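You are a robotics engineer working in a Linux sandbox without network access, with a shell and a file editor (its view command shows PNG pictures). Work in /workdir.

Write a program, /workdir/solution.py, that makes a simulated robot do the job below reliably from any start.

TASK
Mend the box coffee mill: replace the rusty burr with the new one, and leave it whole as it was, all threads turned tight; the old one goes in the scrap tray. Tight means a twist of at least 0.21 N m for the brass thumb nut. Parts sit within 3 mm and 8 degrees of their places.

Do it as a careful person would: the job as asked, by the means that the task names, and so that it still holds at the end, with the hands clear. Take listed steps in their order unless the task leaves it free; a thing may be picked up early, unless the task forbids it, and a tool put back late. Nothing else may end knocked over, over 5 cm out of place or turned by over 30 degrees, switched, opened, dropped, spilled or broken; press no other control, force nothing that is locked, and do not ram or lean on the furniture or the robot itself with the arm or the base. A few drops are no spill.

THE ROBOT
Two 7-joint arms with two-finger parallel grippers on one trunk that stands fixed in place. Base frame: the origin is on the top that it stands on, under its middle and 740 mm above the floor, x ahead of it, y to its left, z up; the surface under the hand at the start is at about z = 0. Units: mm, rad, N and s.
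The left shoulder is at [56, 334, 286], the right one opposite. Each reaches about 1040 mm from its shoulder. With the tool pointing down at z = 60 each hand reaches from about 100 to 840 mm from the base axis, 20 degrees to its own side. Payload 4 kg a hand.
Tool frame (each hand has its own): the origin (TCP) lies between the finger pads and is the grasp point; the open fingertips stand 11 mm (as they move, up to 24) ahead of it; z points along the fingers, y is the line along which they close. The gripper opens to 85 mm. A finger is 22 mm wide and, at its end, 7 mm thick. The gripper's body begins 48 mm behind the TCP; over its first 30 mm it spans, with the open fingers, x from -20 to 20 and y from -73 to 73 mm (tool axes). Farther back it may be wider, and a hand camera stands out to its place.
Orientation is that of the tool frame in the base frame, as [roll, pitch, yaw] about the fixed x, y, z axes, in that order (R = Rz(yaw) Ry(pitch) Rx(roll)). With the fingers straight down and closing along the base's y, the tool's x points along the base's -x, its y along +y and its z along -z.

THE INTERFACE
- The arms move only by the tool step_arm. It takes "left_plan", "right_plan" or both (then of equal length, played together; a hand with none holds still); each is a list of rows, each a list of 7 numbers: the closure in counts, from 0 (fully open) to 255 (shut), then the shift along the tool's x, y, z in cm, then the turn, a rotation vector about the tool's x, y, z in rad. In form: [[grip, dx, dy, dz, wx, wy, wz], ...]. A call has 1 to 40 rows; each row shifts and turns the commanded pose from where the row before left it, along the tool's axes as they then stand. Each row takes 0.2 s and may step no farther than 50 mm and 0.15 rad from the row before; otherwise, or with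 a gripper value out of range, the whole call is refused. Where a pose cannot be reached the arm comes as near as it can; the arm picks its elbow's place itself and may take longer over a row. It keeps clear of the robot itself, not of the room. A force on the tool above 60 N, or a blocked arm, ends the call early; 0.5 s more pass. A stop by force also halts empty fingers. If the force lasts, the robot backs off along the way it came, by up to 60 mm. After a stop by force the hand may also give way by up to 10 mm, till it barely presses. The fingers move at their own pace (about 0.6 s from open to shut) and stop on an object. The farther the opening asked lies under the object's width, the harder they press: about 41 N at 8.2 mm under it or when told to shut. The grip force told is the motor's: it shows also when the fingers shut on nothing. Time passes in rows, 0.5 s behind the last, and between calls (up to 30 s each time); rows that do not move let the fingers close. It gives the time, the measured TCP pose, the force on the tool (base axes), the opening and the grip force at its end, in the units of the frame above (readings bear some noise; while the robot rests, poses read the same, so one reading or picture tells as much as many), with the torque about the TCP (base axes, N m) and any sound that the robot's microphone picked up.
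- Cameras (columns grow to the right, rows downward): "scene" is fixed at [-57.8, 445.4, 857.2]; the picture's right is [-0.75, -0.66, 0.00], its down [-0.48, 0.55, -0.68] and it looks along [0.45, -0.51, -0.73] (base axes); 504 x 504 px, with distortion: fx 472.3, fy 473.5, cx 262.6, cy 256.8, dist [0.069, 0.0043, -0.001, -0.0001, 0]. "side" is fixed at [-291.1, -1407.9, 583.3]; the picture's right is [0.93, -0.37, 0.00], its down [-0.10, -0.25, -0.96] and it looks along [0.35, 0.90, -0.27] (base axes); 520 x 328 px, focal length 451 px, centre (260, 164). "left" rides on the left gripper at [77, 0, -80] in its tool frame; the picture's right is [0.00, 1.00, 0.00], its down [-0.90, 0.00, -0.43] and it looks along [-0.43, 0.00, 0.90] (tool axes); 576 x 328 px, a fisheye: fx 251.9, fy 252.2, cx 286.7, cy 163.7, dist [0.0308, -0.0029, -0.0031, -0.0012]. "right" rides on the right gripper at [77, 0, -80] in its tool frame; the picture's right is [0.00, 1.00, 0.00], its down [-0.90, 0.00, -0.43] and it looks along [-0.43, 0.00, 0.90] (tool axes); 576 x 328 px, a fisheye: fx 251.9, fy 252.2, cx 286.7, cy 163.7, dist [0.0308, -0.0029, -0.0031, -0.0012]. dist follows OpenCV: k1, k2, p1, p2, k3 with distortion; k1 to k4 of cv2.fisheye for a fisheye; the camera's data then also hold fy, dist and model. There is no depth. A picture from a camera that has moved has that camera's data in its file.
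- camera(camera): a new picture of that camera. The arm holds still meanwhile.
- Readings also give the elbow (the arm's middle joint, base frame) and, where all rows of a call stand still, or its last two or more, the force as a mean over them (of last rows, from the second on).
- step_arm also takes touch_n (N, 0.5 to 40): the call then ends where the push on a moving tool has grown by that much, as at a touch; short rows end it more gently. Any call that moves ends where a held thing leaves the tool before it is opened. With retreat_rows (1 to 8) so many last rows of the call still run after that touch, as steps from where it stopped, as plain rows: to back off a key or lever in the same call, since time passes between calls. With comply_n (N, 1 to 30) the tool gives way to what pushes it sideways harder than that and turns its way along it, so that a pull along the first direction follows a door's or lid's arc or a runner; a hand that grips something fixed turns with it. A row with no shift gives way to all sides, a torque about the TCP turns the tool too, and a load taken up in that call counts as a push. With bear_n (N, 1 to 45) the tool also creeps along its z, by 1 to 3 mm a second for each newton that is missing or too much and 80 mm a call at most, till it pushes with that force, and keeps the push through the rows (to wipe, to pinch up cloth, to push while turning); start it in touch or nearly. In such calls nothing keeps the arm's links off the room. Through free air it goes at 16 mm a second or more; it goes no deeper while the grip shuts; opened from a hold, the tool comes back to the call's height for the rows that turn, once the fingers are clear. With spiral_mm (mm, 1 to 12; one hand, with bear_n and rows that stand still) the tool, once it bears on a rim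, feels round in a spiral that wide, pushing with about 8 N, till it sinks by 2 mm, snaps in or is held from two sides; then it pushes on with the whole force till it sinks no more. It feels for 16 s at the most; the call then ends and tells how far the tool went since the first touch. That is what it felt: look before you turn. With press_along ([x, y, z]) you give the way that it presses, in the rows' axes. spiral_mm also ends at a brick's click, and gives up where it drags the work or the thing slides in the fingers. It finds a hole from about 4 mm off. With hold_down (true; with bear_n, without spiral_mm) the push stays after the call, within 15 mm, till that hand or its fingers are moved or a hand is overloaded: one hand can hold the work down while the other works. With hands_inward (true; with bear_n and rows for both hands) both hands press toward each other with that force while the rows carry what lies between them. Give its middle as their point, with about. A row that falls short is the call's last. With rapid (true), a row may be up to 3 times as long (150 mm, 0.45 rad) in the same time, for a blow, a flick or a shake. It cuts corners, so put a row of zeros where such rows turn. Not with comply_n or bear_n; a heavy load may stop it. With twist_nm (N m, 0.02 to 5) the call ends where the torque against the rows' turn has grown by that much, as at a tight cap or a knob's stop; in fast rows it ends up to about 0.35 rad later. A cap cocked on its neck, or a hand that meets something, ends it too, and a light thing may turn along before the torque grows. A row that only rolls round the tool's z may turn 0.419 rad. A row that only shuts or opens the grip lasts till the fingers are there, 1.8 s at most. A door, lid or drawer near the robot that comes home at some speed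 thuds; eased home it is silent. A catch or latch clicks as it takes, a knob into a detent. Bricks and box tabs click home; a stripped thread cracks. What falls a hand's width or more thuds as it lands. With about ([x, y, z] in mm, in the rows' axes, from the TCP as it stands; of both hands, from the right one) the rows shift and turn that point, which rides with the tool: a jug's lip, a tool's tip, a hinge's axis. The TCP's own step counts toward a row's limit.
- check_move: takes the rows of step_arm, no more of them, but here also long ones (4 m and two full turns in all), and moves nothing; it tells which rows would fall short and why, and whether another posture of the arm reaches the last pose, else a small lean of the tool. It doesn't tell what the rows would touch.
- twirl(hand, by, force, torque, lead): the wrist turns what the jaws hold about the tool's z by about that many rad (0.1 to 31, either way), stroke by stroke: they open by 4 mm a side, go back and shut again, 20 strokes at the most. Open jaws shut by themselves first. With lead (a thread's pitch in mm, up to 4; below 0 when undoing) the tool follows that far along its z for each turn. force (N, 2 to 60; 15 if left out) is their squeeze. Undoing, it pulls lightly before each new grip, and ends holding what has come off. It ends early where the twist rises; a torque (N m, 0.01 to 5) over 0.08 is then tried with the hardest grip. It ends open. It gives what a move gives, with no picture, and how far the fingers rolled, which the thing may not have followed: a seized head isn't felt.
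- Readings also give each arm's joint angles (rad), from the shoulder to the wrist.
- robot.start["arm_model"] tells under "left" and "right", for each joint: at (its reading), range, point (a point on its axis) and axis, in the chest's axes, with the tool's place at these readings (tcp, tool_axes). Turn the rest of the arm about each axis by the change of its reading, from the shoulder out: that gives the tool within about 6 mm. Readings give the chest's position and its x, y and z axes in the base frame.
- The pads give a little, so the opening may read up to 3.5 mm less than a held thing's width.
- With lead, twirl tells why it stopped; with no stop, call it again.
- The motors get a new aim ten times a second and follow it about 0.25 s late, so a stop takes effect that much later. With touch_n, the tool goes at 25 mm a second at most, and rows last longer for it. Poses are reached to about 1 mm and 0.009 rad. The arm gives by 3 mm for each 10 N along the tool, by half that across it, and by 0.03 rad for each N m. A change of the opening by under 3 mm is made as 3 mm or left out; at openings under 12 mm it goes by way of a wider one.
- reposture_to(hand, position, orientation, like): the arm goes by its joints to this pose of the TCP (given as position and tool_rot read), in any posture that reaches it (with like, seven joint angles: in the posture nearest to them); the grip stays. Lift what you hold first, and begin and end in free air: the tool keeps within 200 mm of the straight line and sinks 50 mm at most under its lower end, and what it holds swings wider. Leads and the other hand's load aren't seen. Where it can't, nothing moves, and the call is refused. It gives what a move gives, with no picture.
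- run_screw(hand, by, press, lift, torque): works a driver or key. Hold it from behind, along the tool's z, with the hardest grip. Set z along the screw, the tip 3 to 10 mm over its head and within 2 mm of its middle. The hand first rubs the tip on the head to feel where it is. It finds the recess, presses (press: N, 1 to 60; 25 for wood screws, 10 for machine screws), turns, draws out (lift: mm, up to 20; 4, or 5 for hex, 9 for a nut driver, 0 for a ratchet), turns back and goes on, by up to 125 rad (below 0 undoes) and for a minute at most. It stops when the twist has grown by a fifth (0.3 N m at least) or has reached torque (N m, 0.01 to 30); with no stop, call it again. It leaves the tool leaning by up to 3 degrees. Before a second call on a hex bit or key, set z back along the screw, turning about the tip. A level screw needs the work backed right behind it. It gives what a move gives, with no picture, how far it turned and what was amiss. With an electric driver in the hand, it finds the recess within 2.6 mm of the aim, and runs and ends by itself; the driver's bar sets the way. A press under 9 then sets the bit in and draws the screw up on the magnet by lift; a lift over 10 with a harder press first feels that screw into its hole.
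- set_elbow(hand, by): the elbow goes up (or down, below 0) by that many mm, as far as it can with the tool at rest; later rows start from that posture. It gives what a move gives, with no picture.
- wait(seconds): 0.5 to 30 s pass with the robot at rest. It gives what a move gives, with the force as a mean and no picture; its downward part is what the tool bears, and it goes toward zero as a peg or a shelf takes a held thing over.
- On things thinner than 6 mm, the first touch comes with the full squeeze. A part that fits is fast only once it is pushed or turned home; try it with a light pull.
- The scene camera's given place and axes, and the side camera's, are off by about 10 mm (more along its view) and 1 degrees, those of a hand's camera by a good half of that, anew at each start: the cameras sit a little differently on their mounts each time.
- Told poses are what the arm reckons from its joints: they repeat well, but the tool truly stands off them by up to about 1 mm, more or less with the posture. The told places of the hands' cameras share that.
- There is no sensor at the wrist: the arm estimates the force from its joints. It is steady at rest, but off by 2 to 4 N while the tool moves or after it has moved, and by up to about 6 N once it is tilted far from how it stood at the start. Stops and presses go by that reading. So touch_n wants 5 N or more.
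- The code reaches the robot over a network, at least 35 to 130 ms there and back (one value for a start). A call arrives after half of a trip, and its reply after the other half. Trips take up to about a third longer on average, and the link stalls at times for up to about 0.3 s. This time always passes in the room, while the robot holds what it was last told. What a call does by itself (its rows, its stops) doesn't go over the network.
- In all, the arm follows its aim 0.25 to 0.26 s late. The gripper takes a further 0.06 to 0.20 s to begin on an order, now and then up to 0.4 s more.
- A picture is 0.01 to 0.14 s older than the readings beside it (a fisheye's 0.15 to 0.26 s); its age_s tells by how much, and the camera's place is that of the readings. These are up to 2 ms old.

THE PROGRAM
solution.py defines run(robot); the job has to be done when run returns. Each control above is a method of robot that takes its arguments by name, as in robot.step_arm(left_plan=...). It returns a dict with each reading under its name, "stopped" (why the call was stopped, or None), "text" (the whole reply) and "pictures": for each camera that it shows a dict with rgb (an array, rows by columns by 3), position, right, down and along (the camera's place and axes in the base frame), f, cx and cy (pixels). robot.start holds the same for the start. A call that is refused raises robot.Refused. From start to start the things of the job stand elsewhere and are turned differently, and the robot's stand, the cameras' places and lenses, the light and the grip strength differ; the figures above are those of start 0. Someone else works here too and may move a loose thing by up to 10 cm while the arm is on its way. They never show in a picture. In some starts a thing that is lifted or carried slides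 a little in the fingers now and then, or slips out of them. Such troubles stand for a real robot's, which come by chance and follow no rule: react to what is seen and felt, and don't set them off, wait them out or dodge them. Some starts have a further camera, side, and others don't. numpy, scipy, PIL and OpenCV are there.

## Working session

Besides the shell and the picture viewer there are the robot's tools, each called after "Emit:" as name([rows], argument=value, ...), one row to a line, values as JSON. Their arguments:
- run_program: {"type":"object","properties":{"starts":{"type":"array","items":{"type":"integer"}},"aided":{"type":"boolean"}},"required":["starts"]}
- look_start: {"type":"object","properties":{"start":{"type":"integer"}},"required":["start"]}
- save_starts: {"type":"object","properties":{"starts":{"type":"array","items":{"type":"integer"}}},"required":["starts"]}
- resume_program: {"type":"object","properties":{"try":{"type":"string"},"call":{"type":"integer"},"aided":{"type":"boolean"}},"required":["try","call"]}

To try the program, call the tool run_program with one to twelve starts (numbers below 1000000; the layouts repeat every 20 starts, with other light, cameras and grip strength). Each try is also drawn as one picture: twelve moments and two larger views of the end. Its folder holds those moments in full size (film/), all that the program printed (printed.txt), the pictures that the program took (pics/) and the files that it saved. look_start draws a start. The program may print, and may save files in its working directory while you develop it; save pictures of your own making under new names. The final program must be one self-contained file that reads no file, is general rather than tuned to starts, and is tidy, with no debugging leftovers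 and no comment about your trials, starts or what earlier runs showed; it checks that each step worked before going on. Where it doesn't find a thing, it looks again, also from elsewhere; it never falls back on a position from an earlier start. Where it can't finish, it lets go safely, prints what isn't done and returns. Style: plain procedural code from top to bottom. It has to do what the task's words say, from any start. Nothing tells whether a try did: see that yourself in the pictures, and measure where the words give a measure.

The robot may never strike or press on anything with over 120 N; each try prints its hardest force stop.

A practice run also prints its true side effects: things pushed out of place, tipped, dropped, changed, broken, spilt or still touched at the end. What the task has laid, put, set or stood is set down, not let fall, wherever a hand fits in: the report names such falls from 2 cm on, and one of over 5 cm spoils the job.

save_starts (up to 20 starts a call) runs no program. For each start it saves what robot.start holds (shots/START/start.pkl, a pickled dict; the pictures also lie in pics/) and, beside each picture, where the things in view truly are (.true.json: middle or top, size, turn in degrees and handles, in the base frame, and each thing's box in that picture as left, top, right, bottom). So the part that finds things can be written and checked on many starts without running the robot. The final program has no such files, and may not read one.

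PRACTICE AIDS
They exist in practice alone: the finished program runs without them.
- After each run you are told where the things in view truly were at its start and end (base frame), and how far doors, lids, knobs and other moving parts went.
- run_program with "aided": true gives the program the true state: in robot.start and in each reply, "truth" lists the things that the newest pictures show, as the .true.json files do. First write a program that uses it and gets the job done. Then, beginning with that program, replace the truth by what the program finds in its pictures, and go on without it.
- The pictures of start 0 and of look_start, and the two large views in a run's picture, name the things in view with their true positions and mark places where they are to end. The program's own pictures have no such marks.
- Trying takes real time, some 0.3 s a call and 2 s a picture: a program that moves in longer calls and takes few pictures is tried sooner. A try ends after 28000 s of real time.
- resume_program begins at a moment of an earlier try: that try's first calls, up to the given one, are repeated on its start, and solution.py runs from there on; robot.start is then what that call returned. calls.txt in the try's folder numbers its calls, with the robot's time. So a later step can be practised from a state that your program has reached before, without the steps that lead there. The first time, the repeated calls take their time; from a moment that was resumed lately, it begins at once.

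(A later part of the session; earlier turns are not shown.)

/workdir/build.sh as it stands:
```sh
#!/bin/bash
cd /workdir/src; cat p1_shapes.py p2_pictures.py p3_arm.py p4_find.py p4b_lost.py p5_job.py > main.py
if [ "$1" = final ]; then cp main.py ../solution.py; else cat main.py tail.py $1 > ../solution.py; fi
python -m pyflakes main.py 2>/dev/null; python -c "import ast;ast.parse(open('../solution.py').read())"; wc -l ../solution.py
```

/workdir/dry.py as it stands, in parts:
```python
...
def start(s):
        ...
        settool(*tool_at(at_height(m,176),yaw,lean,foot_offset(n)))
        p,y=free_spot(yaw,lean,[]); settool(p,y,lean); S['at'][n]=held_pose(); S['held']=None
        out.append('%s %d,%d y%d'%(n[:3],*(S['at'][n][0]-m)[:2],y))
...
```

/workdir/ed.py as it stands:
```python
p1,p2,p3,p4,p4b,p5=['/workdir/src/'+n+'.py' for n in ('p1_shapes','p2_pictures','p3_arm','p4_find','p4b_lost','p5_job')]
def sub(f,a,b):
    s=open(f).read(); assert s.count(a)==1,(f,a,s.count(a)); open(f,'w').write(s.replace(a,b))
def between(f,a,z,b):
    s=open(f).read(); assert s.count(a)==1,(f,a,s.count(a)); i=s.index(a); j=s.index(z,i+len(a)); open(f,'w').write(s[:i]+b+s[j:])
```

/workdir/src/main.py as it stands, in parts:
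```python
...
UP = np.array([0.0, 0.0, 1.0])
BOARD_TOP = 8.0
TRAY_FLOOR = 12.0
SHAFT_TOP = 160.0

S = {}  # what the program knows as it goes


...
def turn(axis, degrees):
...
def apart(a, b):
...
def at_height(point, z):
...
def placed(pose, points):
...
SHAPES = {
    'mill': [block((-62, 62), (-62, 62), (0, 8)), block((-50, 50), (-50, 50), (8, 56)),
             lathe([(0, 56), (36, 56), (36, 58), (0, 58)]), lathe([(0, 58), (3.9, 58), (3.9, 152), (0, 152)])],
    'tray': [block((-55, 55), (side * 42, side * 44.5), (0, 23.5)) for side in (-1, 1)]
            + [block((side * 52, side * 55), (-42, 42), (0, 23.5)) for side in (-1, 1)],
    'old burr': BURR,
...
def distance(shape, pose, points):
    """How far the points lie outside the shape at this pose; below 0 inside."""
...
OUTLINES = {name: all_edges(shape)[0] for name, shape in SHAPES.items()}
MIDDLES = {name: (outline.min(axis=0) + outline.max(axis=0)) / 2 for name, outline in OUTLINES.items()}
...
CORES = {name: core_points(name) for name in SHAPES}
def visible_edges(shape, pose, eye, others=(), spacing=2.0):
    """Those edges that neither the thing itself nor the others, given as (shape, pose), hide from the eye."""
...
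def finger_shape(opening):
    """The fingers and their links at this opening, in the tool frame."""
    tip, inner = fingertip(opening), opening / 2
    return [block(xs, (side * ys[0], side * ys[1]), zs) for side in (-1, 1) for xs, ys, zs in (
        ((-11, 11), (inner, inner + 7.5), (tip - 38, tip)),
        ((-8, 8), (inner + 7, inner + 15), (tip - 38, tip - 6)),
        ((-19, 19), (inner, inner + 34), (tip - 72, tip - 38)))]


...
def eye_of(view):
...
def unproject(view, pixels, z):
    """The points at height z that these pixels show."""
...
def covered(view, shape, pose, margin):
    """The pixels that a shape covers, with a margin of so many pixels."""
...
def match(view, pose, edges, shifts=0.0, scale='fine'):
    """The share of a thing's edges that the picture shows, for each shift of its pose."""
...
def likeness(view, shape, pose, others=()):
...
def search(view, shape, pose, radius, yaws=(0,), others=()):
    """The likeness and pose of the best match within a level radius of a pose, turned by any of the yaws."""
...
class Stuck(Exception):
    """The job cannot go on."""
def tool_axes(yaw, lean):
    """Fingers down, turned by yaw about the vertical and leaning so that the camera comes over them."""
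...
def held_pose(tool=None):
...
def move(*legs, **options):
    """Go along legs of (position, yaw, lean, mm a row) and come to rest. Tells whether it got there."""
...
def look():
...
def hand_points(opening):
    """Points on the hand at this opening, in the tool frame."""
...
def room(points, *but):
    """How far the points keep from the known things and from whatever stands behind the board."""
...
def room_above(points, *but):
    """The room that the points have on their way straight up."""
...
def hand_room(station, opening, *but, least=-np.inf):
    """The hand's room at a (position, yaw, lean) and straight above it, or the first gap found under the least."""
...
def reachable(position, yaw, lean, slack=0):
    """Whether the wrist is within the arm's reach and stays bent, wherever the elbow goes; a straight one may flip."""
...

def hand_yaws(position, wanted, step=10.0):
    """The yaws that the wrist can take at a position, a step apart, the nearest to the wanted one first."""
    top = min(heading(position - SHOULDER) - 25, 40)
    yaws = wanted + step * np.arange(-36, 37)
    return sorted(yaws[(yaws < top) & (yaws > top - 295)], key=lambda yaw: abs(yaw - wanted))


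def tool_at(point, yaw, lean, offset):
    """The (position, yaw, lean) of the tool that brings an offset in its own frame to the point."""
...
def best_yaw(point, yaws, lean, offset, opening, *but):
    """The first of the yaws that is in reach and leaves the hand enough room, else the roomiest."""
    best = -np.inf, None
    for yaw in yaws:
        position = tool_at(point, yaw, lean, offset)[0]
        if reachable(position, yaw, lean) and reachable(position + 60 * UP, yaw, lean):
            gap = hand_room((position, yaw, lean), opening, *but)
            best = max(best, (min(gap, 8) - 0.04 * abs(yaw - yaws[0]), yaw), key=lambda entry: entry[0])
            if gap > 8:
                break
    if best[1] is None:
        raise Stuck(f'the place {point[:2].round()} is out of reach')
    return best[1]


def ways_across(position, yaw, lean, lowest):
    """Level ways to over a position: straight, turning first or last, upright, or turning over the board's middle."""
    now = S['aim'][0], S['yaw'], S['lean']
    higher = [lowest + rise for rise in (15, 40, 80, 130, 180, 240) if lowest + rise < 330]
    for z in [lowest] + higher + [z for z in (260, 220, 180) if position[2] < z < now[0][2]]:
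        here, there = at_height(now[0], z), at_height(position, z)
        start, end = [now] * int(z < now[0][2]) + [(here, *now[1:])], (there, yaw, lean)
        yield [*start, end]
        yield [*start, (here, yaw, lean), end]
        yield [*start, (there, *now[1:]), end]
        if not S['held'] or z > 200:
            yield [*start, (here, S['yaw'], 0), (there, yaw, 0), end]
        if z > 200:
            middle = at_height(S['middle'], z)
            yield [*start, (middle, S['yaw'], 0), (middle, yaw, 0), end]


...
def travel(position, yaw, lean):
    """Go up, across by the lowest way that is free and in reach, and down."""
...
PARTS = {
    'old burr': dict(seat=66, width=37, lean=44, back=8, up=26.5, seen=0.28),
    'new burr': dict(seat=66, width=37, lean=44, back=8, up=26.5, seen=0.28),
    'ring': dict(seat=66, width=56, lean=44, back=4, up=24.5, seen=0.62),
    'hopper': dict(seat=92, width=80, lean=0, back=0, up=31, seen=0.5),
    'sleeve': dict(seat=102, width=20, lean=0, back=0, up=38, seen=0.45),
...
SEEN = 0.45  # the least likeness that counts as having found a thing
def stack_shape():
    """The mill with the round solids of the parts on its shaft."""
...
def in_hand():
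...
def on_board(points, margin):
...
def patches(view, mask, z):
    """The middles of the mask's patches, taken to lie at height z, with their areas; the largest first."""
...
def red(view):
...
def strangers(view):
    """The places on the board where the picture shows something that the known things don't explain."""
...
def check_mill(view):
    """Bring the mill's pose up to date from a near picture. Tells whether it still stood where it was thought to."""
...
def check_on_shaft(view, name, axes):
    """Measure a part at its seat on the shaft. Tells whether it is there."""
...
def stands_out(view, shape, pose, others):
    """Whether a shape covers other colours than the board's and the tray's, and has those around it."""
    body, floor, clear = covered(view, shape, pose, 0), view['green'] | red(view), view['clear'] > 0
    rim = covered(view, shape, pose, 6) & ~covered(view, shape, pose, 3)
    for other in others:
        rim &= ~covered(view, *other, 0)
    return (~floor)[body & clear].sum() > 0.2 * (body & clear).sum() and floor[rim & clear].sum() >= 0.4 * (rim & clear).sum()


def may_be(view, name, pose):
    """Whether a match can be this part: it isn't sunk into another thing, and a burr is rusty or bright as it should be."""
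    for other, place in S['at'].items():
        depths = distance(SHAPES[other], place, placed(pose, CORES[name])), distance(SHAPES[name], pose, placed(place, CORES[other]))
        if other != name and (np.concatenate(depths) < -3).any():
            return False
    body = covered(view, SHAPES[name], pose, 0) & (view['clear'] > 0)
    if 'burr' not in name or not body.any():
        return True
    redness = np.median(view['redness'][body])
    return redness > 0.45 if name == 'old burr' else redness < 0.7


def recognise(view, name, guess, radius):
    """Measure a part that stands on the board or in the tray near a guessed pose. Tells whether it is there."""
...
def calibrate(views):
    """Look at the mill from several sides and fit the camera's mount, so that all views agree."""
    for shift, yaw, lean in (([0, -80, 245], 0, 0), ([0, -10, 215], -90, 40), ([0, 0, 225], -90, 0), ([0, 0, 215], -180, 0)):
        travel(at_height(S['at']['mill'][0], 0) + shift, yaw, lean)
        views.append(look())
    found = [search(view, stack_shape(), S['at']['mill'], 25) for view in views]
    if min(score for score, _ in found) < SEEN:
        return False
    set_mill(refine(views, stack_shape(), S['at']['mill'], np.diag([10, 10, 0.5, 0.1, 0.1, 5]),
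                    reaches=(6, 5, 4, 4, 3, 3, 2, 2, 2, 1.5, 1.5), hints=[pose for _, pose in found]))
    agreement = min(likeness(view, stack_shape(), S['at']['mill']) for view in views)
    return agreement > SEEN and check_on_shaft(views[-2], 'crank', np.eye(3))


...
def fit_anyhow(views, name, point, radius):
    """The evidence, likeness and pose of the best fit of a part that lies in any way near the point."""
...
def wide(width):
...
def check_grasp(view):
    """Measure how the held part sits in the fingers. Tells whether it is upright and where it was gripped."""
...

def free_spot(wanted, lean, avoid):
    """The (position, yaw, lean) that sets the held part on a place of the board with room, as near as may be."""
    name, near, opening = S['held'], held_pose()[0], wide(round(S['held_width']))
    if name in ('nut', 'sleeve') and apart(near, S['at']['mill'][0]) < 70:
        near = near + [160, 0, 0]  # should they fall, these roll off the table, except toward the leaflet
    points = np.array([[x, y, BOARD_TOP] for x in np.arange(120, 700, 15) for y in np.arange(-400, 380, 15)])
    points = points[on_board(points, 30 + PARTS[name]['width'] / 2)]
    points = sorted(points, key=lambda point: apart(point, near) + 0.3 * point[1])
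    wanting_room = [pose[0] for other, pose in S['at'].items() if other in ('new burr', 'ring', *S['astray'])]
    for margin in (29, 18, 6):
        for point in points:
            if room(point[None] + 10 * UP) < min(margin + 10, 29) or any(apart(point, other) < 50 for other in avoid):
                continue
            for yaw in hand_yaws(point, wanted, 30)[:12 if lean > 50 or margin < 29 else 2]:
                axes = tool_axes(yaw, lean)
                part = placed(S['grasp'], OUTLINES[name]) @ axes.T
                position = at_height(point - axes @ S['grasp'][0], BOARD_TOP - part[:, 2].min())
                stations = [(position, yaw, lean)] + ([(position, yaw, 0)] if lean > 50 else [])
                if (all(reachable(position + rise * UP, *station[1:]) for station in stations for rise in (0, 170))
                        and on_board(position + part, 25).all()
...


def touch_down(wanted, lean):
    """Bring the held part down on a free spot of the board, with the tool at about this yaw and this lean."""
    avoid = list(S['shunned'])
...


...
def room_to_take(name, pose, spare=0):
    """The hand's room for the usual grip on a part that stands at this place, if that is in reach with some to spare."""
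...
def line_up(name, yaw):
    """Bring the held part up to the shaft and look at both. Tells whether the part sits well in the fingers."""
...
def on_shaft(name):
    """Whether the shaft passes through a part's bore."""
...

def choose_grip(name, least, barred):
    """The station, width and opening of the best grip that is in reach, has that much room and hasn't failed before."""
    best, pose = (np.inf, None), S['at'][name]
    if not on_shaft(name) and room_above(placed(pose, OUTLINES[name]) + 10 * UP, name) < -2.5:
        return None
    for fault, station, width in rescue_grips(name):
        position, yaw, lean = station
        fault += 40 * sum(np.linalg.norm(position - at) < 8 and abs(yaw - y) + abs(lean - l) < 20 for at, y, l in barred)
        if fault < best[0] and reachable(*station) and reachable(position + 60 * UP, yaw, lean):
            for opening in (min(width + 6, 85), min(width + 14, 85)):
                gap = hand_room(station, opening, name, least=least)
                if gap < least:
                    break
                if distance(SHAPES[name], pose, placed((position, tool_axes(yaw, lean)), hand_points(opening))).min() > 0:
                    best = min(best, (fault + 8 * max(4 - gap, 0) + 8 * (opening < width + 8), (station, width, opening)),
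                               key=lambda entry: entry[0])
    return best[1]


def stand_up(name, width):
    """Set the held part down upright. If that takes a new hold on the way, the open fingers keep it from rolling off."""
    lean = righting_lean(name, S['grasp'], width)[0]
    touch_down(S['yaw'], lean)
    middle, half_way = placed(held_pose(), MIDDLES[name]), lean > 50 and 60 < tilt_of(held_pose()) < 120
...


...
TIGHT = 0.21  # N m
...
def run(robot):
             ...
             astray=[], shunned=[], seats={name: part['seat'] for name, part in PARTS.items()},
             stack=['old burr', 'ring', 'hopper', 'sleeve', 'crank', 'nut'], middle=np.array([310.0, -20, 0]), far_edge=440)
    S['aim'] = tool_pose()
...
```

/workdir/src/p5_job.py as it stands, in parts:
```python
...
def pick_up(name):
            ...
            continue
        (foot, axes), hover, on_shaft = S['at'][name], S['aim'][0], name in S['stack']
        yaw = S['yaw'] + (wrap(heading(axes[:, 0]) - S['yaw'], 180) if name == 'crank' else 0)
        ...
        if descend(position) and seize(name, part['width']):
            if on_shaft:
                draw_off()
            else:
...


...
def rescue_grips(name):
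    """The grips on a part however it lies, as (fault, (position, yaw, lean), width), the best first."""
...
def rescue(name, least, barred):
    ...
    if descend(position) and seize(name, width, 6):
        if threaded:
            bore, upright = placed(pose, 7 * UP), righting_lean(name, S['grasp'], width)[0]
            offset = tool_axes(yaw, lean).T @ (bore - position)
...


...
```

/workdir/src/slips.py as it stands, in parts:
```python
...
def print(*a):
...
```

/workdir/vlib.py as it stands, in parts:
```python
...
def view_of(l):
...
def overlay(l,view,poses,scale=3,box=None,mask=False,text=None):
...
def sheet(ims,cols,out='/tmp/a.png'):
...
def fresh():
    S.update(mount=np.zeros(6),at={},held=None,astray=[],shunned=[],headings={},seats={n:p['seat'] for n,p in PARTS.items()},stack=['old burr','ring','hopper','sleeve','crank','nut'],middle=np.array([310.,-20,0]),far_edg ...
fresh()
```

```bash
cd /workdir && cat > t17.py <<'E'
from t16 import *
L=pickle.load(open('runs/026_start9/log.pkl','rb'))
vs=[view_of(L[i]) for i in (38,39,40)]
r=fit_anyhow(vs,'nut',np.array([360.1,-10.5,23]),55); S['at']['nut']=pose=r[2]
pickle.dump(dict(S),open('/tmp/s9.pkl','wb'))
print('above',room_above(placed(pose, OUTLINES['nut']) + 10 * UP, 'nut'))
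out=[]
for fault,st,w in rescue_grips('nut'):
    if fault<200 and reachable(*st):
        g=hand_room(st,w+6,'nut',least=-4)
        if g>-4: out.append((round(g,1),round(fault),st[0].round(),st[1],st[2],w, distance(SHAPES['nut'], pose, placed((st[0], tool_axes(*st[1:])), hand_points(w+6))).min().round(1)))
for o in sorted(out,key=lambda o:-o[0])[:25]: print(o)
sheet([overlay(L[i],v,{'nut':r[2],'hopper':S['at']['hopper']},1.3) for i,v in zip((38,39,40),vs)],2)
E
OMP_NUM_THREADS=1 python t17.py
```

```text
above 1.75
(np.float64(-1.0), 99, array([366.,  -4.,  47.]), np.float64(-130.0), 0, 27, np.float32(3.0))
(np.float64(-1.5), 82, array([368.,  -6.,  40.]), np.float64(-120.0), 0, 27, np.float32(2.8))
(np.float64(-1.5), 116, array([370.,  -0.,  50.]), np.float64(-130.0), -15, 27, np.float32(3.0))
(np.float64(-1.6), 73, array([368.,  -0.,  40.]), np.float64(-140.0), 0, 27, np.float32(2.0))
(np.float64(-1.6), 79, array([368.,  -0.,  44.]), np.float64(-140.0), 0, 27, np.float32(2.0))
(np.float64(-1.6), 88, array([368.,  -6.,  44.]), np.float64(-120.0), 0, 27, np.float32(2.8))
(np.float64(-1.6), 92, array([368.,  -0.,  47.]), np.float64(-140.0), 0, 27, np.float32(2.0))
(np.float64(-1.6), 106, array([367.,  -0.,  43.]), np.float64(-140.0), -15, 27, np.float32(2.2))
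(np.float64(-1.6), 112, array([368.,   0.,  47.]), np.float64(-140.0), -15, 27, np.float32(2.2))
(np.float64(-1.6), 126, array([369.,   1.,  50.]), np.float64(-140.0), -15, 27, np.float32(2.2))
(np.float64(-1.8), 62, array([369.,  -1.,  40.]), np.float64(-130.0), 0, 27, np.float32(2.8))
(np.float64(-1.8), 68, array([369.,  -1.,  44.]), np.float64(-130.0), 0, 27, np.float32(2.8))
(np.float64(-1.8), 80, array([366.,  -4.,  40.]), np.float64(-130.0), 0, 27, np.float32(3.0))
(np.float64(-1.8), 82, array([369.,  -1.,  47.]), np.float64(-130.0), 0, 27, np.float32(2.8))
(np.float64(-1.8), 86, array([366.,  -4.,  44.]), np.float64(-130.0), 0, 27, np.float32(3.0))
(np.float64(-1.8), 90, array([365.,  -3.,  40.]), np.float64(-140.0), 0, 27, np.float32(2.2))
(np.float64(-1.8), 96, array([369.,  -1.,  43.]), np.float64(-130.0), -15, 27, np.float32(3.0))
(np.float64(-1.8), 97, array([365.,  -3.,  44.]), np.float64(-140.0), 0, 27, np.float32(2.2))
(np.float64(-1.8), 101, array([368.,  -6.,  47.]), np.float64(-120.0), 0, 27, np.float32(2.8))
(np.float64(-1.8), 102, array([369.,  -1.,  47.]), np.float64(-130.0), -15, 27, np.float32(3.0))
(np.float64(-1.8), 110, array([365.,  -3.,  47.]), np.float64(-140.0), 0, 27, np.float32(2.0))
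(np.float64(-2.5), 188, array([378.,  -3.,  40.]), np.float64(-250.0), 0, 17, np.float32(-2.5))
(np.float64(-2.5), 189, array([378.,  -3.,  40.]), np.float64(-70.0), 0, 17, np.float32(-2.5))
(np.float64(-2.5), 194, array([378.,  -3.,  44.]), np.float64(-250.0), 0, 17, np.float32(-2.5))
(np.float64(-2.5), 195, array([378.,  -3.,  44.]), np.float64(-70.0), 0, 17, np.float32(-2.5))
```

View /tmp/a.png

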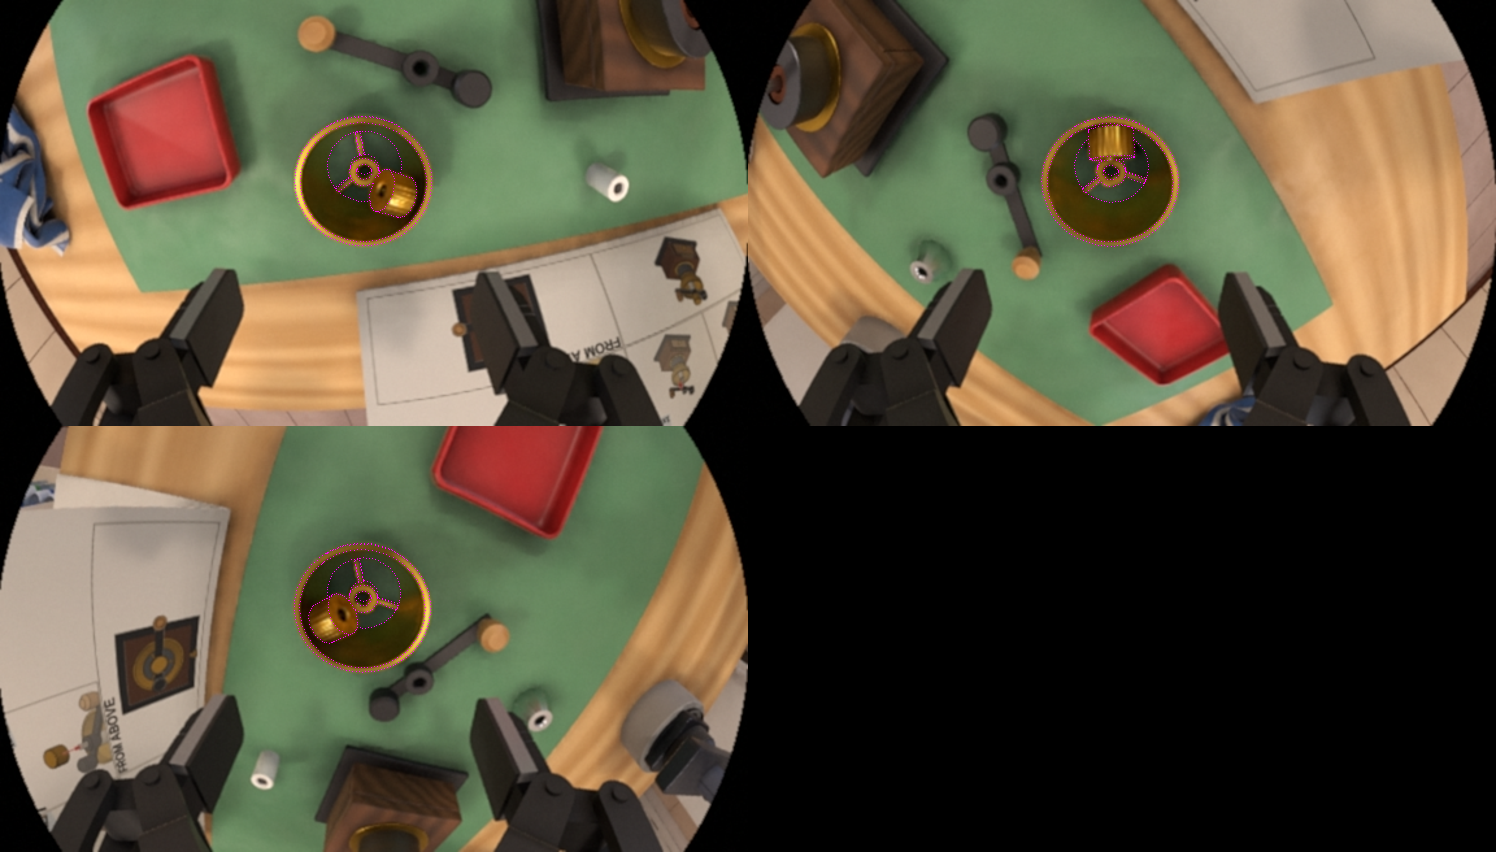

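```bash
cd /workdir && cat > t18.py <<'E'
from vlib import *
L=pickle.load(open('runs/026_start9/log.pkl','rb'))
ims=[]
for i in (39,29):
    l=L[i]; v=view_of(l); SHAPES['f']=finger_shape(l['width'])
    rgb=(255*(l['pic']['rgb']/255.)**0.5).astype(np.uint8); l2={**l,'pic':{'rgb':rgb}}
    box=(60,170,260,328) if l['width']>60 else (180,150,380,308)
    ims+= [overlay(l2,v,{},4,box),overlay(l2,v,{'f':l['pose']},4,box)]; print(l['width'])
sheet(ims,2)
E
OMP_NUM_THREADS=1 python t18.py
```

```text
85.3
28.4
```

View /tmp/a.png

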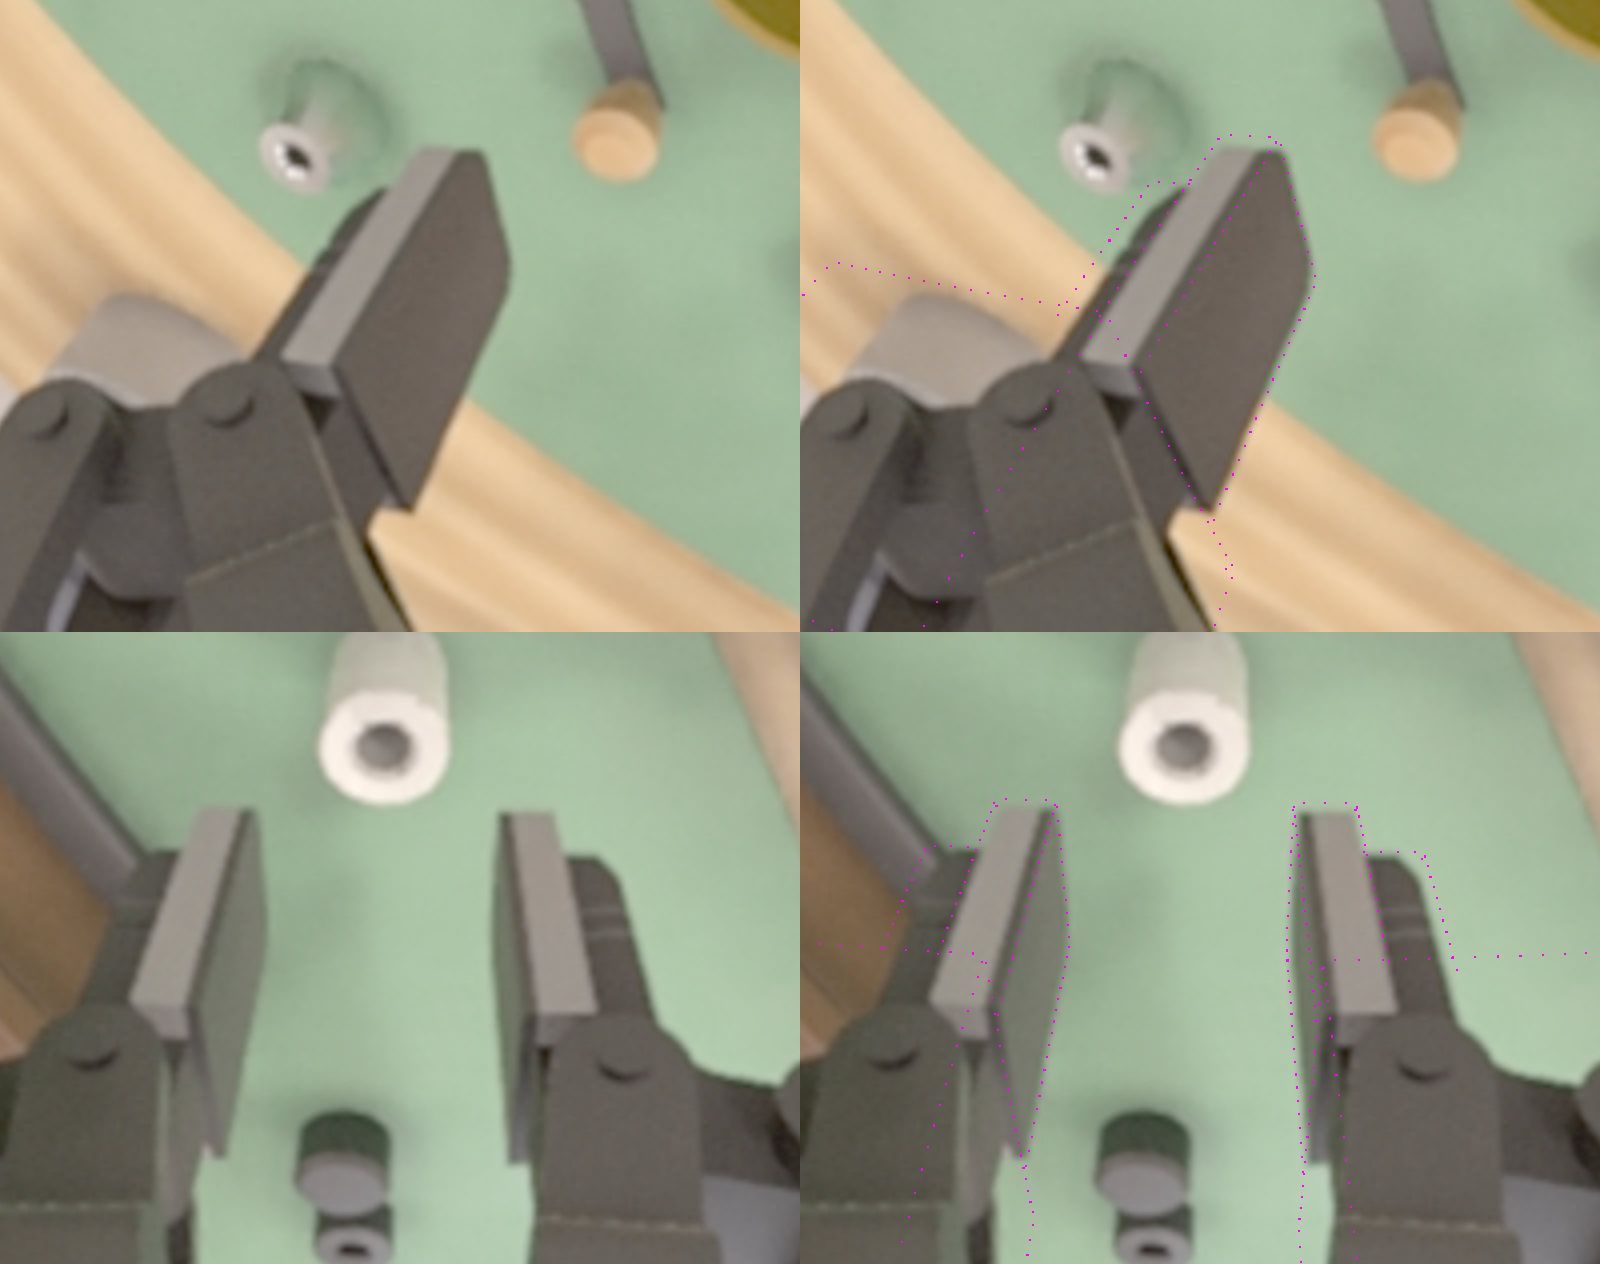

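```bash
cd /workdir && cat > e.py <<'E'
from ed import *
sub(p1,"((-8, 8), (inner + 7, inner + 15), (tip - 38, tip - 6)),","((-8, 8), (inner + 7, inner + 13.5), (tip - 38, tip - 7)),")
E
python e.py; ./build.sh; awk 'length>120{print FILENAME":"FNR": "length}' src/p*.py | wc -l;  awk 'length>120{print FILENAME":"FNR":"$0}' src/p*.py; python -m pyflakes --version; python -m pycodestyle --version
```

```text
1780 ../solution.py
32
src/p3_arm.py:25:    return np.array(S['read'][hand + '_position']), Rotation.from_euler('xyz', S['read'][hand + '_tool_rot']).as_matrix()
src/p3_arm.py:68:    count = int(max(np.linalg.norm(goal[0] - start[0]) / pace, np.hypot(goal[1] - start[1], goal[2] - start[2]) / 7.5)) + 1
src/p3_arm.py:150:    edges = np.vstack([placed(pose, OUTLINES[name]) for name, pose in S['at'].items() if name not in but] + [-1000 * UP])
src/p4_find.py:36:    return 'tray' in S['at'] and (abs((point - S['at']['tray'][0]) @ S['at']['tray'][1])[:2] < [52 - margin, 42 - margin]).all()
src/p4_find.py:60:    return cv2.morphologyEx((mask & (view['clear'] > 0)).astype(np.uint8), cv2.MORPH_OPEN, np.ones((size, size), np.uint8))
src/p4_find.py:109:    for point, area in patches(view, ~view['green'] & ~red(view) & on_board(unproject(view, view['pixels'], 40), 0), 50)[:3]:
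src/p4_find.py:111:            score, pose = search(view, stack_shape(), (at_height(point, BOARD_TOP), np.eye(3)), 55, range(0, 90, 10), in_hand())
src/p4_find.py:122:            score, pose = search(view, SHAPES['tray'], (at_height(point, BOARD_TOP), np.eye(3)), 35, range(0, 180, 10), in_hand())
src/p4_find.py:178:    return (~floor)[body & clear].sum() > 0.2 * (body & clear).sum() and floor[rim & clear].sum() >= 0.4 * (rim & clear).sum()
src/p4_find.py:182:    """Whether a match can be this part: it isn't sunk into another thing, and a burr is rusty or bright as it should be."""
src/p4_find.py:184:        depths = distance(SHAPES[other], place, placed(pose, CORES[name])), distance(SHAPES[name], pose, placed(place, CORES[other]))
src/p4_find.py:208:    for shift, yaw, lean in (([0, -80, 245], 0, 0), ([0, -10, 215], -90, 40), ([0, 0, 225], -90, 0), ([0, 0, 215], -180, 0)):
src/p4_find.py:235:    if not any(recognise(view, 'new burr', (point, np.eye(3)), 15) for view in S['overviews'] for point in strangers(view)[:6]):
src/p4b_lost.py:69:        scores = sum(match(view, pose, visible_edges(shape, pose, eye_of(view), (), 5), (feet - pose[0])[:, None], 'coarse')
src/p4b_lost.py:80:    flipped = foot + 2 * MIDDLES[name][2] * axes[:, 2], axes @ turn('x', 180)  # only its bore tells the nut's ends apart
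src/p4b_lost.py:99:            if reachable(*station) and reachable(station[0] + 60 * UP, *station[1:]) and hand_room(station, 85, least=15) > 15:
src/p4b_lost.py:114:    beside = ~on_board(ground, 20) & on_board(ground, -250) & (100 < ground[..., 0]) & (ground[..., 0] < S['far_edge'] + 50)
src/p4b_lost.py:119:    """The places where a lost part may lie: what is strange or new in the pictures, and the things that could hold it."""
src/p4b_lost.py:123:    holders = [S['at'][name][0] + rise * UP for name, rise in (('mill', 95), ('hopper', 15), ('tray', 15)) if name in S['at']]
src/p5_job.py:99:                        and all(np.linalg.norm(position + part - foot, axis=1).min() > 2.7 * margin for foot in wanting_room)
src/p5_job.py:144:    """The hand's room for the usual grip on a part that stands at this place, if that is in reach with some to spare."""
src/p5_job.py:290:    if not check_grasp(look()) or not line_up(name, best_yaw(seat, yaws, lean, S['grasp'][0], wide(PARTS[name]['width']))):
src/p5_job.py:313:    return check_mill(view) and check_on_shaft(view, name, S['at'][name][1]) and apart(S['at'][name][0], S['at']['mill'][0]) < 2.2
src/p5_job.py:343:    """Ways to hold a part: the point between the pads, in its own frame, the width there, and whether it is by the ends."""
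src/p5_job.py:352:    """The lean at which to set down a part so held, and what speaks against it: the tilt left and the hand in the way."""
src/p5_job.py:388:        fault += 40 * sum(np.linalg.norm(position - at) < 8 and abs(yaw - y) + abs(lean - l) < 20 for at, y, l in barred)
src/p5_job.py:394:                if distance(SHAPES[name], pose, placed((position, tool_axes(yaw, lean)), hand_points(opening))).min() > 0:
src/p5_job.py:395:                    best = min(best, (fault + 8 * max(4 - gap, 0) + 8 * (opening < width + 8), (station, width, opening)),
src/p5_job.py:401:    """Set the held part down upright. If that takes a new hold on the way, the open fingers keep it from rolling off."""
src/p5_job.py:408:        move(*[(*tool_at(middle + rise * UP, S['yaw'], lean, offset), 5) for rise, lean in ((4, 50), (4, 20), (0, -10))])
src/p5_job.py:577:    return min(over[-2:]) > 2 * TIGHT or (stroke_done and np.mean(over[-8:]) > 0.8 * TIGHT and max(over[-16:]) > 1.4 * TIGHT)
src/p5_job.py:639:             stack=['old burr', 'ring', 'hopper', 'sleeve', 'crank', 'nut'], middle=np.array([310.0, -20, 0]), far_edge=440)
python3.13: No module named pyflakes
python3.13: No module named pycodestyle
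```

```bash
cd /workdir && cat > e.py <<'E'
from ed import *
sub(p1,"""S = {}  # what the program knows as it goes
""","""# What the program knows as it goes:
#   robot, read        the robot and its last reply
#   aim, yaw, lean     the commanded pose of the tool; fixes counts the readings averaged into it
#   opening            the opening asked of the fingers
#   held, held_width   the part in the fingers and its width; grasp is its pose in the tool frame
#   at                 the pose of the foot of each thing that isn't held
#   stack              the parts on the shaft, from below; seats and headings tell how they belong there
#   astray, shunned    the parts being searched for, and the places to keep free meanwhile
#   mount              the correction of the hand camera's place and axes
#   board, board_edge  the board's outline and far end; the hand stays before far_edge
#   overviews          the first pictures from high up
#   first_yaw, strokes where a stroke on the nut begins, and how many it took to come off
S = {}
""")
sub(p1,"""SHAFT_TOP = 160.0
""","""SHAFT_TOP = 160.0
AHEAD = np.array([310.0, -20.0, 0.0])  # the middle of the arm's working room, from where it looks round
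""")
import re
for f in (p3,p4,p4b,p5):
    s=open(f).read().replace("S['middle']","AHEAD"); open(f,'w').write(s)
sub(p5,"""             stack=['old burr', 'ring', 'hopper', 'sleeve', 'crank', 'nut'], middle=np.array([310.0, -20, 0]), far_edge=440)""",
"""             stack=['old burr', 'ring', 'hopper', 'sleeve', 'crank', 'nut'], far_edge=440)""")
sub(p3,"or turning over the board's middle.","or turning where the arm has most room.")
sub(p3,"""    return np.array(S['read'][hand + '_position']), Rotation.from_euler('xyz', S['read'][hand + '_tool_rot']).as_matrix()
""","""    position, angles = S['read'][hand + '_position'], S['read'][hand + '_tool_rot']
    return np.array(position), Rotation.from_euler('xyz', angles).as_matrix()
""")
sub(p3,"""    count = int(max(np.linalg.norm(goal[0] - start[0]) / pace, np.hypot(goal[1] - start[1], goal[2] - start[2]) / 7.5)) + 1
""","""    length, angle = np.linalg.norm(goal[0] - start[0]), np.hypot(goal[1] - start[1], goal[2] - start[2])
    count = int(max(length / pace, angle / 7.5)) + 1
""")
sub(p3,"""    edges = np.vstack([placed(pose, OUTLINES[name]) for name, pose in S['at'].items() if name not in but] + [-1000 * UP])
""","""    edges = np.vstack([placed(pose, OUTLINES[name]) for name, pose in S['at'].items() if name not in but]
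                      or [-1000 * UP])
""")
sub(p4,"""    return 'tray' in S['at'] and (abs((point - S['at']['tray'][0]) @ S['at']['tray'][1])[:2] < [52 - margin, 42 - margin]).all()
""","""    if 'tray' not in S['at']:
        return False
    middle, axes = S['at']['tray']
    return (abs((point - middle) @ axes)[:2] + margin < [52, 42]).all()
""")
sub(p4,"""    return cv2.morphologyEx((mask & (view['clear'] > 0)).astype(np.uint8), cv2.MORPH_OPEN, np.ones((size, size), np.uint8))
""","""    clear = (mask & (view['clear'] > 0)).astype(np.uint8)
    return cv2.morphologyEx(clear, cv2.MORPH_OPEN, np.ones((size, size), np.uint8))
""")
sub(p4,"""    for point, area in patches(view, ~view['green'] & ~red(view) & on_board(unproject(view, view['pixels'], 40), 0), 50)[:3]:
        if area > 4000:
            score, pose = search(view, stack_shape(), (at_height(point, BOARD_TOP), np.eye(3)), 55, range(0, 90, 10), in_hand())
""","""    over_board = on_board(unproject(view, view['pixels'], 40), 0)
    for point, area in patches(view, ~view['green'] & ~red(view) & over_board, 50)[:3]:
        if area > 4000:
            guess = at_height(point, BOARD_TOP), np.eye(3)
            score, pose = search(view, stack_shape(), guess, 55, range(0, 90, 10), in_hand())
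""")
sub(p4,"""            score, pose = search(view, SHAPES['tray'], (at_height(point, BOARD_TOP), np.eye(3)), 35, range(0, 180, 10), in_hand())
""","""            guess = at_height(point, BOARD_TOP), np.eye(3)
            score, pose = search(view, SHAPES['tray'], guess, 35, range(0, 180, 10), in_hand())
""")
between(p4,"""    body, floor, clear = covered(view, shape, pose, 0)""","""def may_be""","""    floor, clear = view['green'] | red(view), view['clear'] > 0
    body = covered(view, shape, pose, 0) & clear
    rim = covered(view, shape, pose, 6) & ~covered(view, shape, pose, 3) & clear
    for other in others:
        rim &= ~covered(view, *other, 0)
    return (~floor)[body].sum() > 0.2 * body.sum() and floor[rim].sum() >= 0.4 * rim.sum()


""")
sub(p4,'''"""Whether a match can be this part: it isn't sunk into another thing, and a burr is rusty or bright as it should be."""''',
'''"""Whether a match can be this part: it isn't sunk into another thing, and a burr has its own colour."""''')
sub(p4,"""        depths = distance(SHAPES[other], place, placed(pose, CORES[name])), distance(SHAPES[name], pose, placed(place, CORES[other]))
""","""        depths = (distance(SHAPES[other], place, placed(pose, CORES[name])),
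                  distance(SHAPES[name], pose, placed(place, CORES[other])))
""")
sub(p4,"""    for shift, yaw, lean in (([0, -80, 245], 0, 0), ([0, -10, 215], -90, 40), ([0, 0, 225], -90, 0), ([0, 0, 215], -180, 0)):
        travel(at_height(S['at']['mill'][0], 0) + shift, yaw, lean)
""","""    for y, z, yaw, lean in ((-80, 245, 0, 0), (-10, 215, -90, 40), (0, 225, -90, 0), (0, 215, -180, 0)):
        travel(at_height(S['at']['mill'][0], z) + [0, y, 0], yaw, lean)
""")
sub(p4,"""    if not any(recognise(view, 'new burr', (point, np.eye(3)), 15) for view in S['overviews'] for point in strangers(view)[:6]):
""","""    if not any(recognise(view, 'new burr', (point, np.eye(3)), 15)
               for view in S['overviews'] for point in strangers(view)[:6]):
""")
sub(p4b,"""        scores = sum(match(view, pose, visible_edges(shape, pose, eye_of(view), (), 5), (feet - pose[0])[:, None], 'coarse')
                     for view in blanked)
""","""        shifts = (feet - pose[0])[:, None]
        scores = sum(match(view, pose, visible_edges(shape, pose, eye_of(view), (), 5), shifts, 'coarse')
                     for view in blanked)
""")
sub(p4b,"""    flipped = foot + 2 * MIDDLES[name][2] * axes[:, 2], axes @ turn('x', 180)  # only its bore tells the nut's ends apart
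""","""    flipped = foot + 2 * MIDDLES[name][2] * axes[:, 2], axes @ turn('x', 180)  # the nut's ends look much alike
""")
sub(p3,"""def hand_yaws(""","""def approachable(position, yaw, lean):
    \"\"\"Whether the hand can come straight down to a station.\"\"\"
    return reachable(position, yaw, lean) and reachable(position + 60 * UP, yaw, lean)


def hand_yaws(""")
sub(p3,"if reachable(position, yaw, lean) and reachable(position + 60 * UP, yaw, lean):\n            gap","if approachable(position, yaw, lean):\n            gap")
sub(p4b,"if reachable(*station) and reachable(station[0] + 60 * UP, *station[1:]) and hand_room","if approachable(*station) and hand_room")
sub(p4b,"""    beside = ~on_board(ground, 20) & on_board(ground, -250) & (100 < ground[..., 0]) & (ground[..., 0] < S['far_edge'] + 50)
""","""    beside = ~on_board(ground, 20) & on_board(ground, -250)
    beside &= (100 < ground[..., 0]) & (ground[..., 0] < S['far_edge'] + 50)
""")
sub(p4b,"what is strange or new in the pictures, and the things that could hold it.","what is strange or new in the pictures, and things that could hold it.")
sub(p4b,"""    holders = [S['at'][name][0] + rise * UP for name, rise in (('mill', 95), ('hopper', 15), ('tray', 15)) if name in S['at']]
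""","""    holders = [S['at'][name][0] + rise * UP
               for name, rise in (('mill', 95), ('hopper', 15), ('tray', 15)) if name in S['at']]
""")
between(p5,"def free_spot(","def touch_down(",'''def has_room(station, margin):
    """Whether the held part and the hand keep a margin at this station, and the part can be taken up there again."""
    (position, yaw, lean), opening = station, wide(round(S['held_width']))
    pose = held_pose((position, tool_axes(yaw, lean)))
    part = placed(pose, OUTLINES[S['held']])
    passed = [station, (position, yaw, 0)] if lean > 50 else [station]
    wanting_room = [foot for other, (foot, _) in S['at'].items() if other in ('new burr', 'ring', *S['astray'])]
    return (all(reachable(position + rise * UP, *angles) for _, *angles in passed for rise in (0, 170))
            and on_board(part, 25).all()
            and all(np.linalg.norm(part - foot, axis=1).min() > 2.7 * margin for foot in wanting_room)
            and all(hand_room(place, opening, least=margin / 2) > margin / 2 for place in passed)
            and room_above(part) > margin
            and room_to_take(S['held'], pose, 8) > 3)


def free_spot(wanted, lean, avoid):
    """The (position, yaw, lean) that sets the held part on a place of the board with room, as near as may be."""
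    name, near = S['held'], held_pose()[0]
    if name in ('nut', 'sleeve') and apart(near, S['at']['mill'][0]) < 70:
        near = near + [160, 0, 0]  # should they fall, these roll off the table, except toward the leaflet
    points = np.array([[x, y, BOARD_TOP] for x in np.arange(120, 700, 15) for y in np.arange(-400, 380, 15)])
    points = points[on_board(points, 30 + PARTS[name]['width'] / 2)]
    points = sorted(points, key=lambda point: apart(point, near) + 0.3 * point[1])
    for margin, point in product((29, 18, 6), points):
        if room(point[None] + 10 * UP) < min(margin + 10, 29) or any(apart(point, other) < 50 for other in avoid):
            continue
        for yaw in hand_yaws(point, wanted, 30)[:12 if lean > 50 or margin < 29 else 2]:
            axes = tool_axes(yaw, lean)
            lowest = (placed(S['grasp'], OUTLINES[name]) @ axes[2]).min()
            station = at_height(point - axes @ S['grasp'][0], BOARD_TOP - lowest), yaw, lean
            if has_room(station, margin):
                return station
    if lean > 50:  # a steeper hand needs less room
        return free_spot(wanted, lean - 15, avoid)
    raise Stuck(f'there is no room to put the {name} down')


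''')
sub(p5,"The hand's room for the usual grip on a part that stands at this place, if that is in reach with some to spare.","The hand's room for the usual grip on a part that stands here, if that is in reach with some to spare.")
sub(p5,"""    if not check_grasp(look()) or not line_up(name, best_yaw(seat, yaws, lean, S['grasp'][0], wide(PARTS[name]['width']))):
""","""    opening = wide(PARTS[name]['width'])
    if not check_grasp(look()) or not line_up(name, best_yaw(seat, yaws, lean, S['grasp'][0], opening)):
""")
sub(p5,"""    return check_mill(view) and check_on_shaft(view, name, S['at'][name][1]) and apart(S['at'][name][0], S['at']['mill'][0]) < 2.2
""","""    return (check_mill(view) and check_on_shaft(view, name, S['at'][name][1])
            and apart(S['at'][name][0], S['at']['mill'][0]) < 2.2)
""")
sub(p5,"Ways to hold a part: the point between the pads, in its own frame, the width there, and whether it is by the ends.","Ways to hold a part: its point between the pads, its width there, and whether that is by its ends.")
sub(p5,"The lean at which to set down a part so held, and what speaks against it: the tilt left and the hand in the way.","The lean at which to set down a part so held, and its fault: the tilt left and the hand in the way.")
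between(p5,"def choose_grip(","def stand_up(",'''def choose_grip(name, least, barred):
    """The station, width and opening of the best grip that is in reach, has that much room and hasn't failed before."""
    lowest, best, pose = np.inf, None, S['at'][name]
    if not on_shaft(name) and room_above(placed(pose, OUTLINES[name]) + 10 * UP, name) < -2.5:
        return None
    for fault, station, width in rescue_grips(name):
        position, yaw, lean = station
        fault += 40 * sum(np.linalg.norm(position - tried[0]) < 8 and abs(yaw - tried[1]) + abs(lean - tried[2]) < 20
                          for tried in barred)
        if fault >= lowest or not approachable(*station):
            continue
        for opening in (min(width + 6, 85), min(width + 14, 85)):
            gap = hand_room(station, opening, name, least=least)
            if gap < least:
                break
            hand = placed((position, tool_axes(yaw, lean)), hand_points(opening))
            total = fault + 8 * max(4 - gap, 0) + 8 * (opening < width + 8)
            if total < lowest and distance(SHAPES[name], pose, hand).min() > 0:
                lowest, best = total, (station, width, opening)
    return best


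''')
sub(p5,"Set the held part down upright. If that takes a new hold on the way, the open fingers keep it from rolling off.","Set the held part down upright. If that takes a new hold, the open fingers keep it from rolling off.")
sub(p5,"""        move(*[(*tool_at(middle + rise * UP, S['yaw'], lean, offset), 5) for rise, lean in ((4, 50), (4, 20), (0, -10))])
""","""        arc = (4, 50), (4, 20), (0, -10)
        move(*[(*tool_at(middle + rise * UP, S['yaw'], lean, offset), 5) for rise, lean in arc])
""")
sub(p5,"""    return min(over[-2:]) > 2 * TIGHT or (stroke_done and np.mean(over[-8:]) > 0.8 * TIGHT and max(over[-16:]) > 1.4 * TIGHT)
""","""    slipping = stroke_done and np.mean(over[-8:]) > 0.8 * TIGHT and max(over[-16:]) > 1.4 * TIGHT
    return min(over[-2:]) > 2 * TIGHT or slipping
""")
E
python e.py; ./build.sh; awk 'length>120{print FILENAME":"FNR":"$0}' src/p*.py; sed -i "s/middle=np.array(\[310.,-20,0\]),//" vlib.py; grep -n "middle'" src/*.py | grep -v aided | head; python - <<'E'
import ast,builtins
src=open('/workdir/src/main.py').read(); t=ast.parse(src)
top={n.name for n in t.body if isinstance(n,(ast.FunctionDef,ast.ClassDef))}
for n in t.body:
    if isinstance(n,ast.Assign):
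        for x in ast.walk(n):
            if isinstance(x,ast.Name) and isinstance(x.ctx,ast.Store): top.add(x.id)
    if isinstance(n,(ast.Import,ast.ImportFrom)): top|={a.asname or a.name for a in n.names}
loads={x.id for x in ast.walk(t) if isinstance(x,ast.Name) and isinstance(x.ctx,ast.Load)}
print('unused top',top-loads)
for f in t.body:
    if isinstance(f,ast.FunctionDef):
        st={x.id for x in ast.walk(f) if isinstance(x,ast.Name) and isinstance(x.ctx,ast.Store)}|{a.arg for x in ast.walk(f) if isinstance(x,ast.arguments) for a in x.args+x.kwonlyargs+[y for y in (x.vararg,x.kwarg) if y]}|{x.name for x in ast.walk(f) if isinstance(x,ast.FunctionDef) and x is not f}|{x.name for x in ast.walk(f) if isinstance(x,ast.ExceptHandler) and x.name}
        ld={x.id for x in ast.walk(f) if isinstance(x,ast.Name) and isinstance(x.ctx,ast.Load)}
        if st-ld-{'_'}: print(f.name,'unused',st-ld-{'_'})
        if ld-st-top-set(dir(builtins)): print(f.name,'undefined',ld-st-top-set(dir(builtins)))
        if st&{n.name for n in t.body if isinstance(n,ast.FunctionDef)}: print(f.name,'shadows',st&top)
E
```

```text
1828 ../solution.py
src/p3_arm.py:208:    """Level ways to over a position: straight, turning first or last, upright, or turning where the arm has most room."""
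unused top {'run'}
calibrate shadows {'agreement', 'yaw'}
pick_up shadows {'on_shaft', 'name', 'yaw'}
```

```bash
cd /workdir && cat > e.py <<'E'
from ed import *
sub(p3,"Level ways to over a position: straight, turning first or last, upright, or turning where the arm has most room.","Level ways to over a position: straight, turning first or last, upright, or turning where there is room.")
sub(p4,"""    agreement = min(likeness(view, stack_shape(), S['at']['mill']) for view in views)
    return agreement > SEEN and""","""    worst = min(likeness(view, stack_shape(), S['at']['mill']) for view in views)
    return worst > SEEN and""")
sub(p5,"(foot, axes), hover, on_shaft = S['at'][name], S['aim'][0], name in S['stack']","(foot, axes), hover, threaded = S['at'][name], S['aim'][0], name in S['stack']")
sub(p5,"            if on_shaft:\n","            if threaded:\n")
E
python e.py; ./build.sh slips.py; sed -i 's/p,y=free_spot/p,y,_=free_spot/' dry.py; OMP_NUM_THREADS=1 timeout 500 python dry.py | cut -c1-200
```

```text
1865 ../solution.py
0 [315. 130.] nut 135,25 y-28 | cra 45,-140 y-119 | sle 135,-35 y-90 | hop -60,-125 y-90 | rin 0,175 y-60 [] 3s
1 [265. 180.] nut 125,35 y-21 | cra 80,-115 y-119 | sle 125,-25 y-90 | hop -55,-130 y-90 | rin 65,170 y-60 [] 3s
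2 [315. 130.] nut 135,25 y-28 | cra 45,-140 y-119 | sle 135,-35 y-90 | hop 105,-185 y-90 | rin 105,-290 y-90 ['crank'] 3s
3 [265. 180.] nut 125,35 y-21 | cra 80,-115 y-119 | sle 125,-25 y-90 | hop 95,-235 y-90 | rin 65,170 y-60 [] 3s
4 [265. 230.] nut 125,-89 y10 | cra 50,-135 y-119 | sle 125,-15 y-90 | hop 95,-180 y-90 | rin -55,-210 y0 ['crank'] 5s
5 [315. 130.] nut 135,25 y-28 | cra 75,-125 y-119 | sle 135,-35 y-90 | hop 0,130 y-90 | rin -60,220 y-60 [] 4s
6 [265. 180.] nut 125,35 y-21 | cra 80,-115 y-119 | sle 125,-25 y-90 | hop -55,-130 y-90 | rin 65,170 y-60 [] 4s
7 [265.  80.] nut 125,30 y-26 | cra 20,-135 y-119 | sle 125,-30 y-90 | hop -55,-120 y-90 | rin 65,-195 y-60 [] 3s
8 [315. 130.] nut 135,25 y-28 | cra 105,-95 y-89 | sle 120,85 y-90 | hop 0,130 y-90 | rin 90,-290 y-90 [] 3s
9 [265. 180.] nut 125,35 y-21 | cra 80,-115 y-119 | sle 125,-25 y-90 | hop 5,-115 y-90 | rin 65,170 y-60 [] 4s
10 [265. 130.] nut 125,40 y-23 | cra 80,-125 y-119 | sle 125,-20 y-90 | hop 5,130 y-90 | rin 65,-290 y-60 [] 3s
11 no
12 no
13 [265. 130.] nut 125,40 y-23 | cra 50,-140 y-119 | sle 125,-20 y-90 | hop 5,130 y-90 | rin -55,220 y-60 [] 3s
14 [265. 180.] nut 125,35 y-21 | cra 80,-115 y-119 | sle 125,-25 y-90 | hop -55,-130 y-90 | rin 65,170 y-60 [] 2s
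15 [315. 230.] nut 135,-59 y5 | cra 135,-150 y-89 | sle 75,-120 y-90 | hop -60,-330 y-90 | rin 60,-360 y-60 [] 3s
16 [265. 230.] nut 125,-89 y10 | cra 50,-135 y-119 | sle 125,-15 y-90 | hop 95,-180 y-90 | rin -55,-210 y0 ['crank'] 4s
17 [315.  80.] nut 135,14 y-31 | cra 45,-135 y-119 | sle 135,-45 y-90 | hop -60,-120 y-90 | rin 105,-210 y-90 [] 3s
18 [315. 130.] nut 135,25 y-28 | cra 15,-140 y-119 | sle 135,-35 y-90 | hop -60,-125 y-90 | rin 0,175 y-60 [] 3s
19 [315.  30.] nut 135,5 y-34 | cra 15,-145 y-119 | sle 135,-55 y-90 | hop -60,-130 y-90 | rin 105,-160 y-90 [] 3s
```

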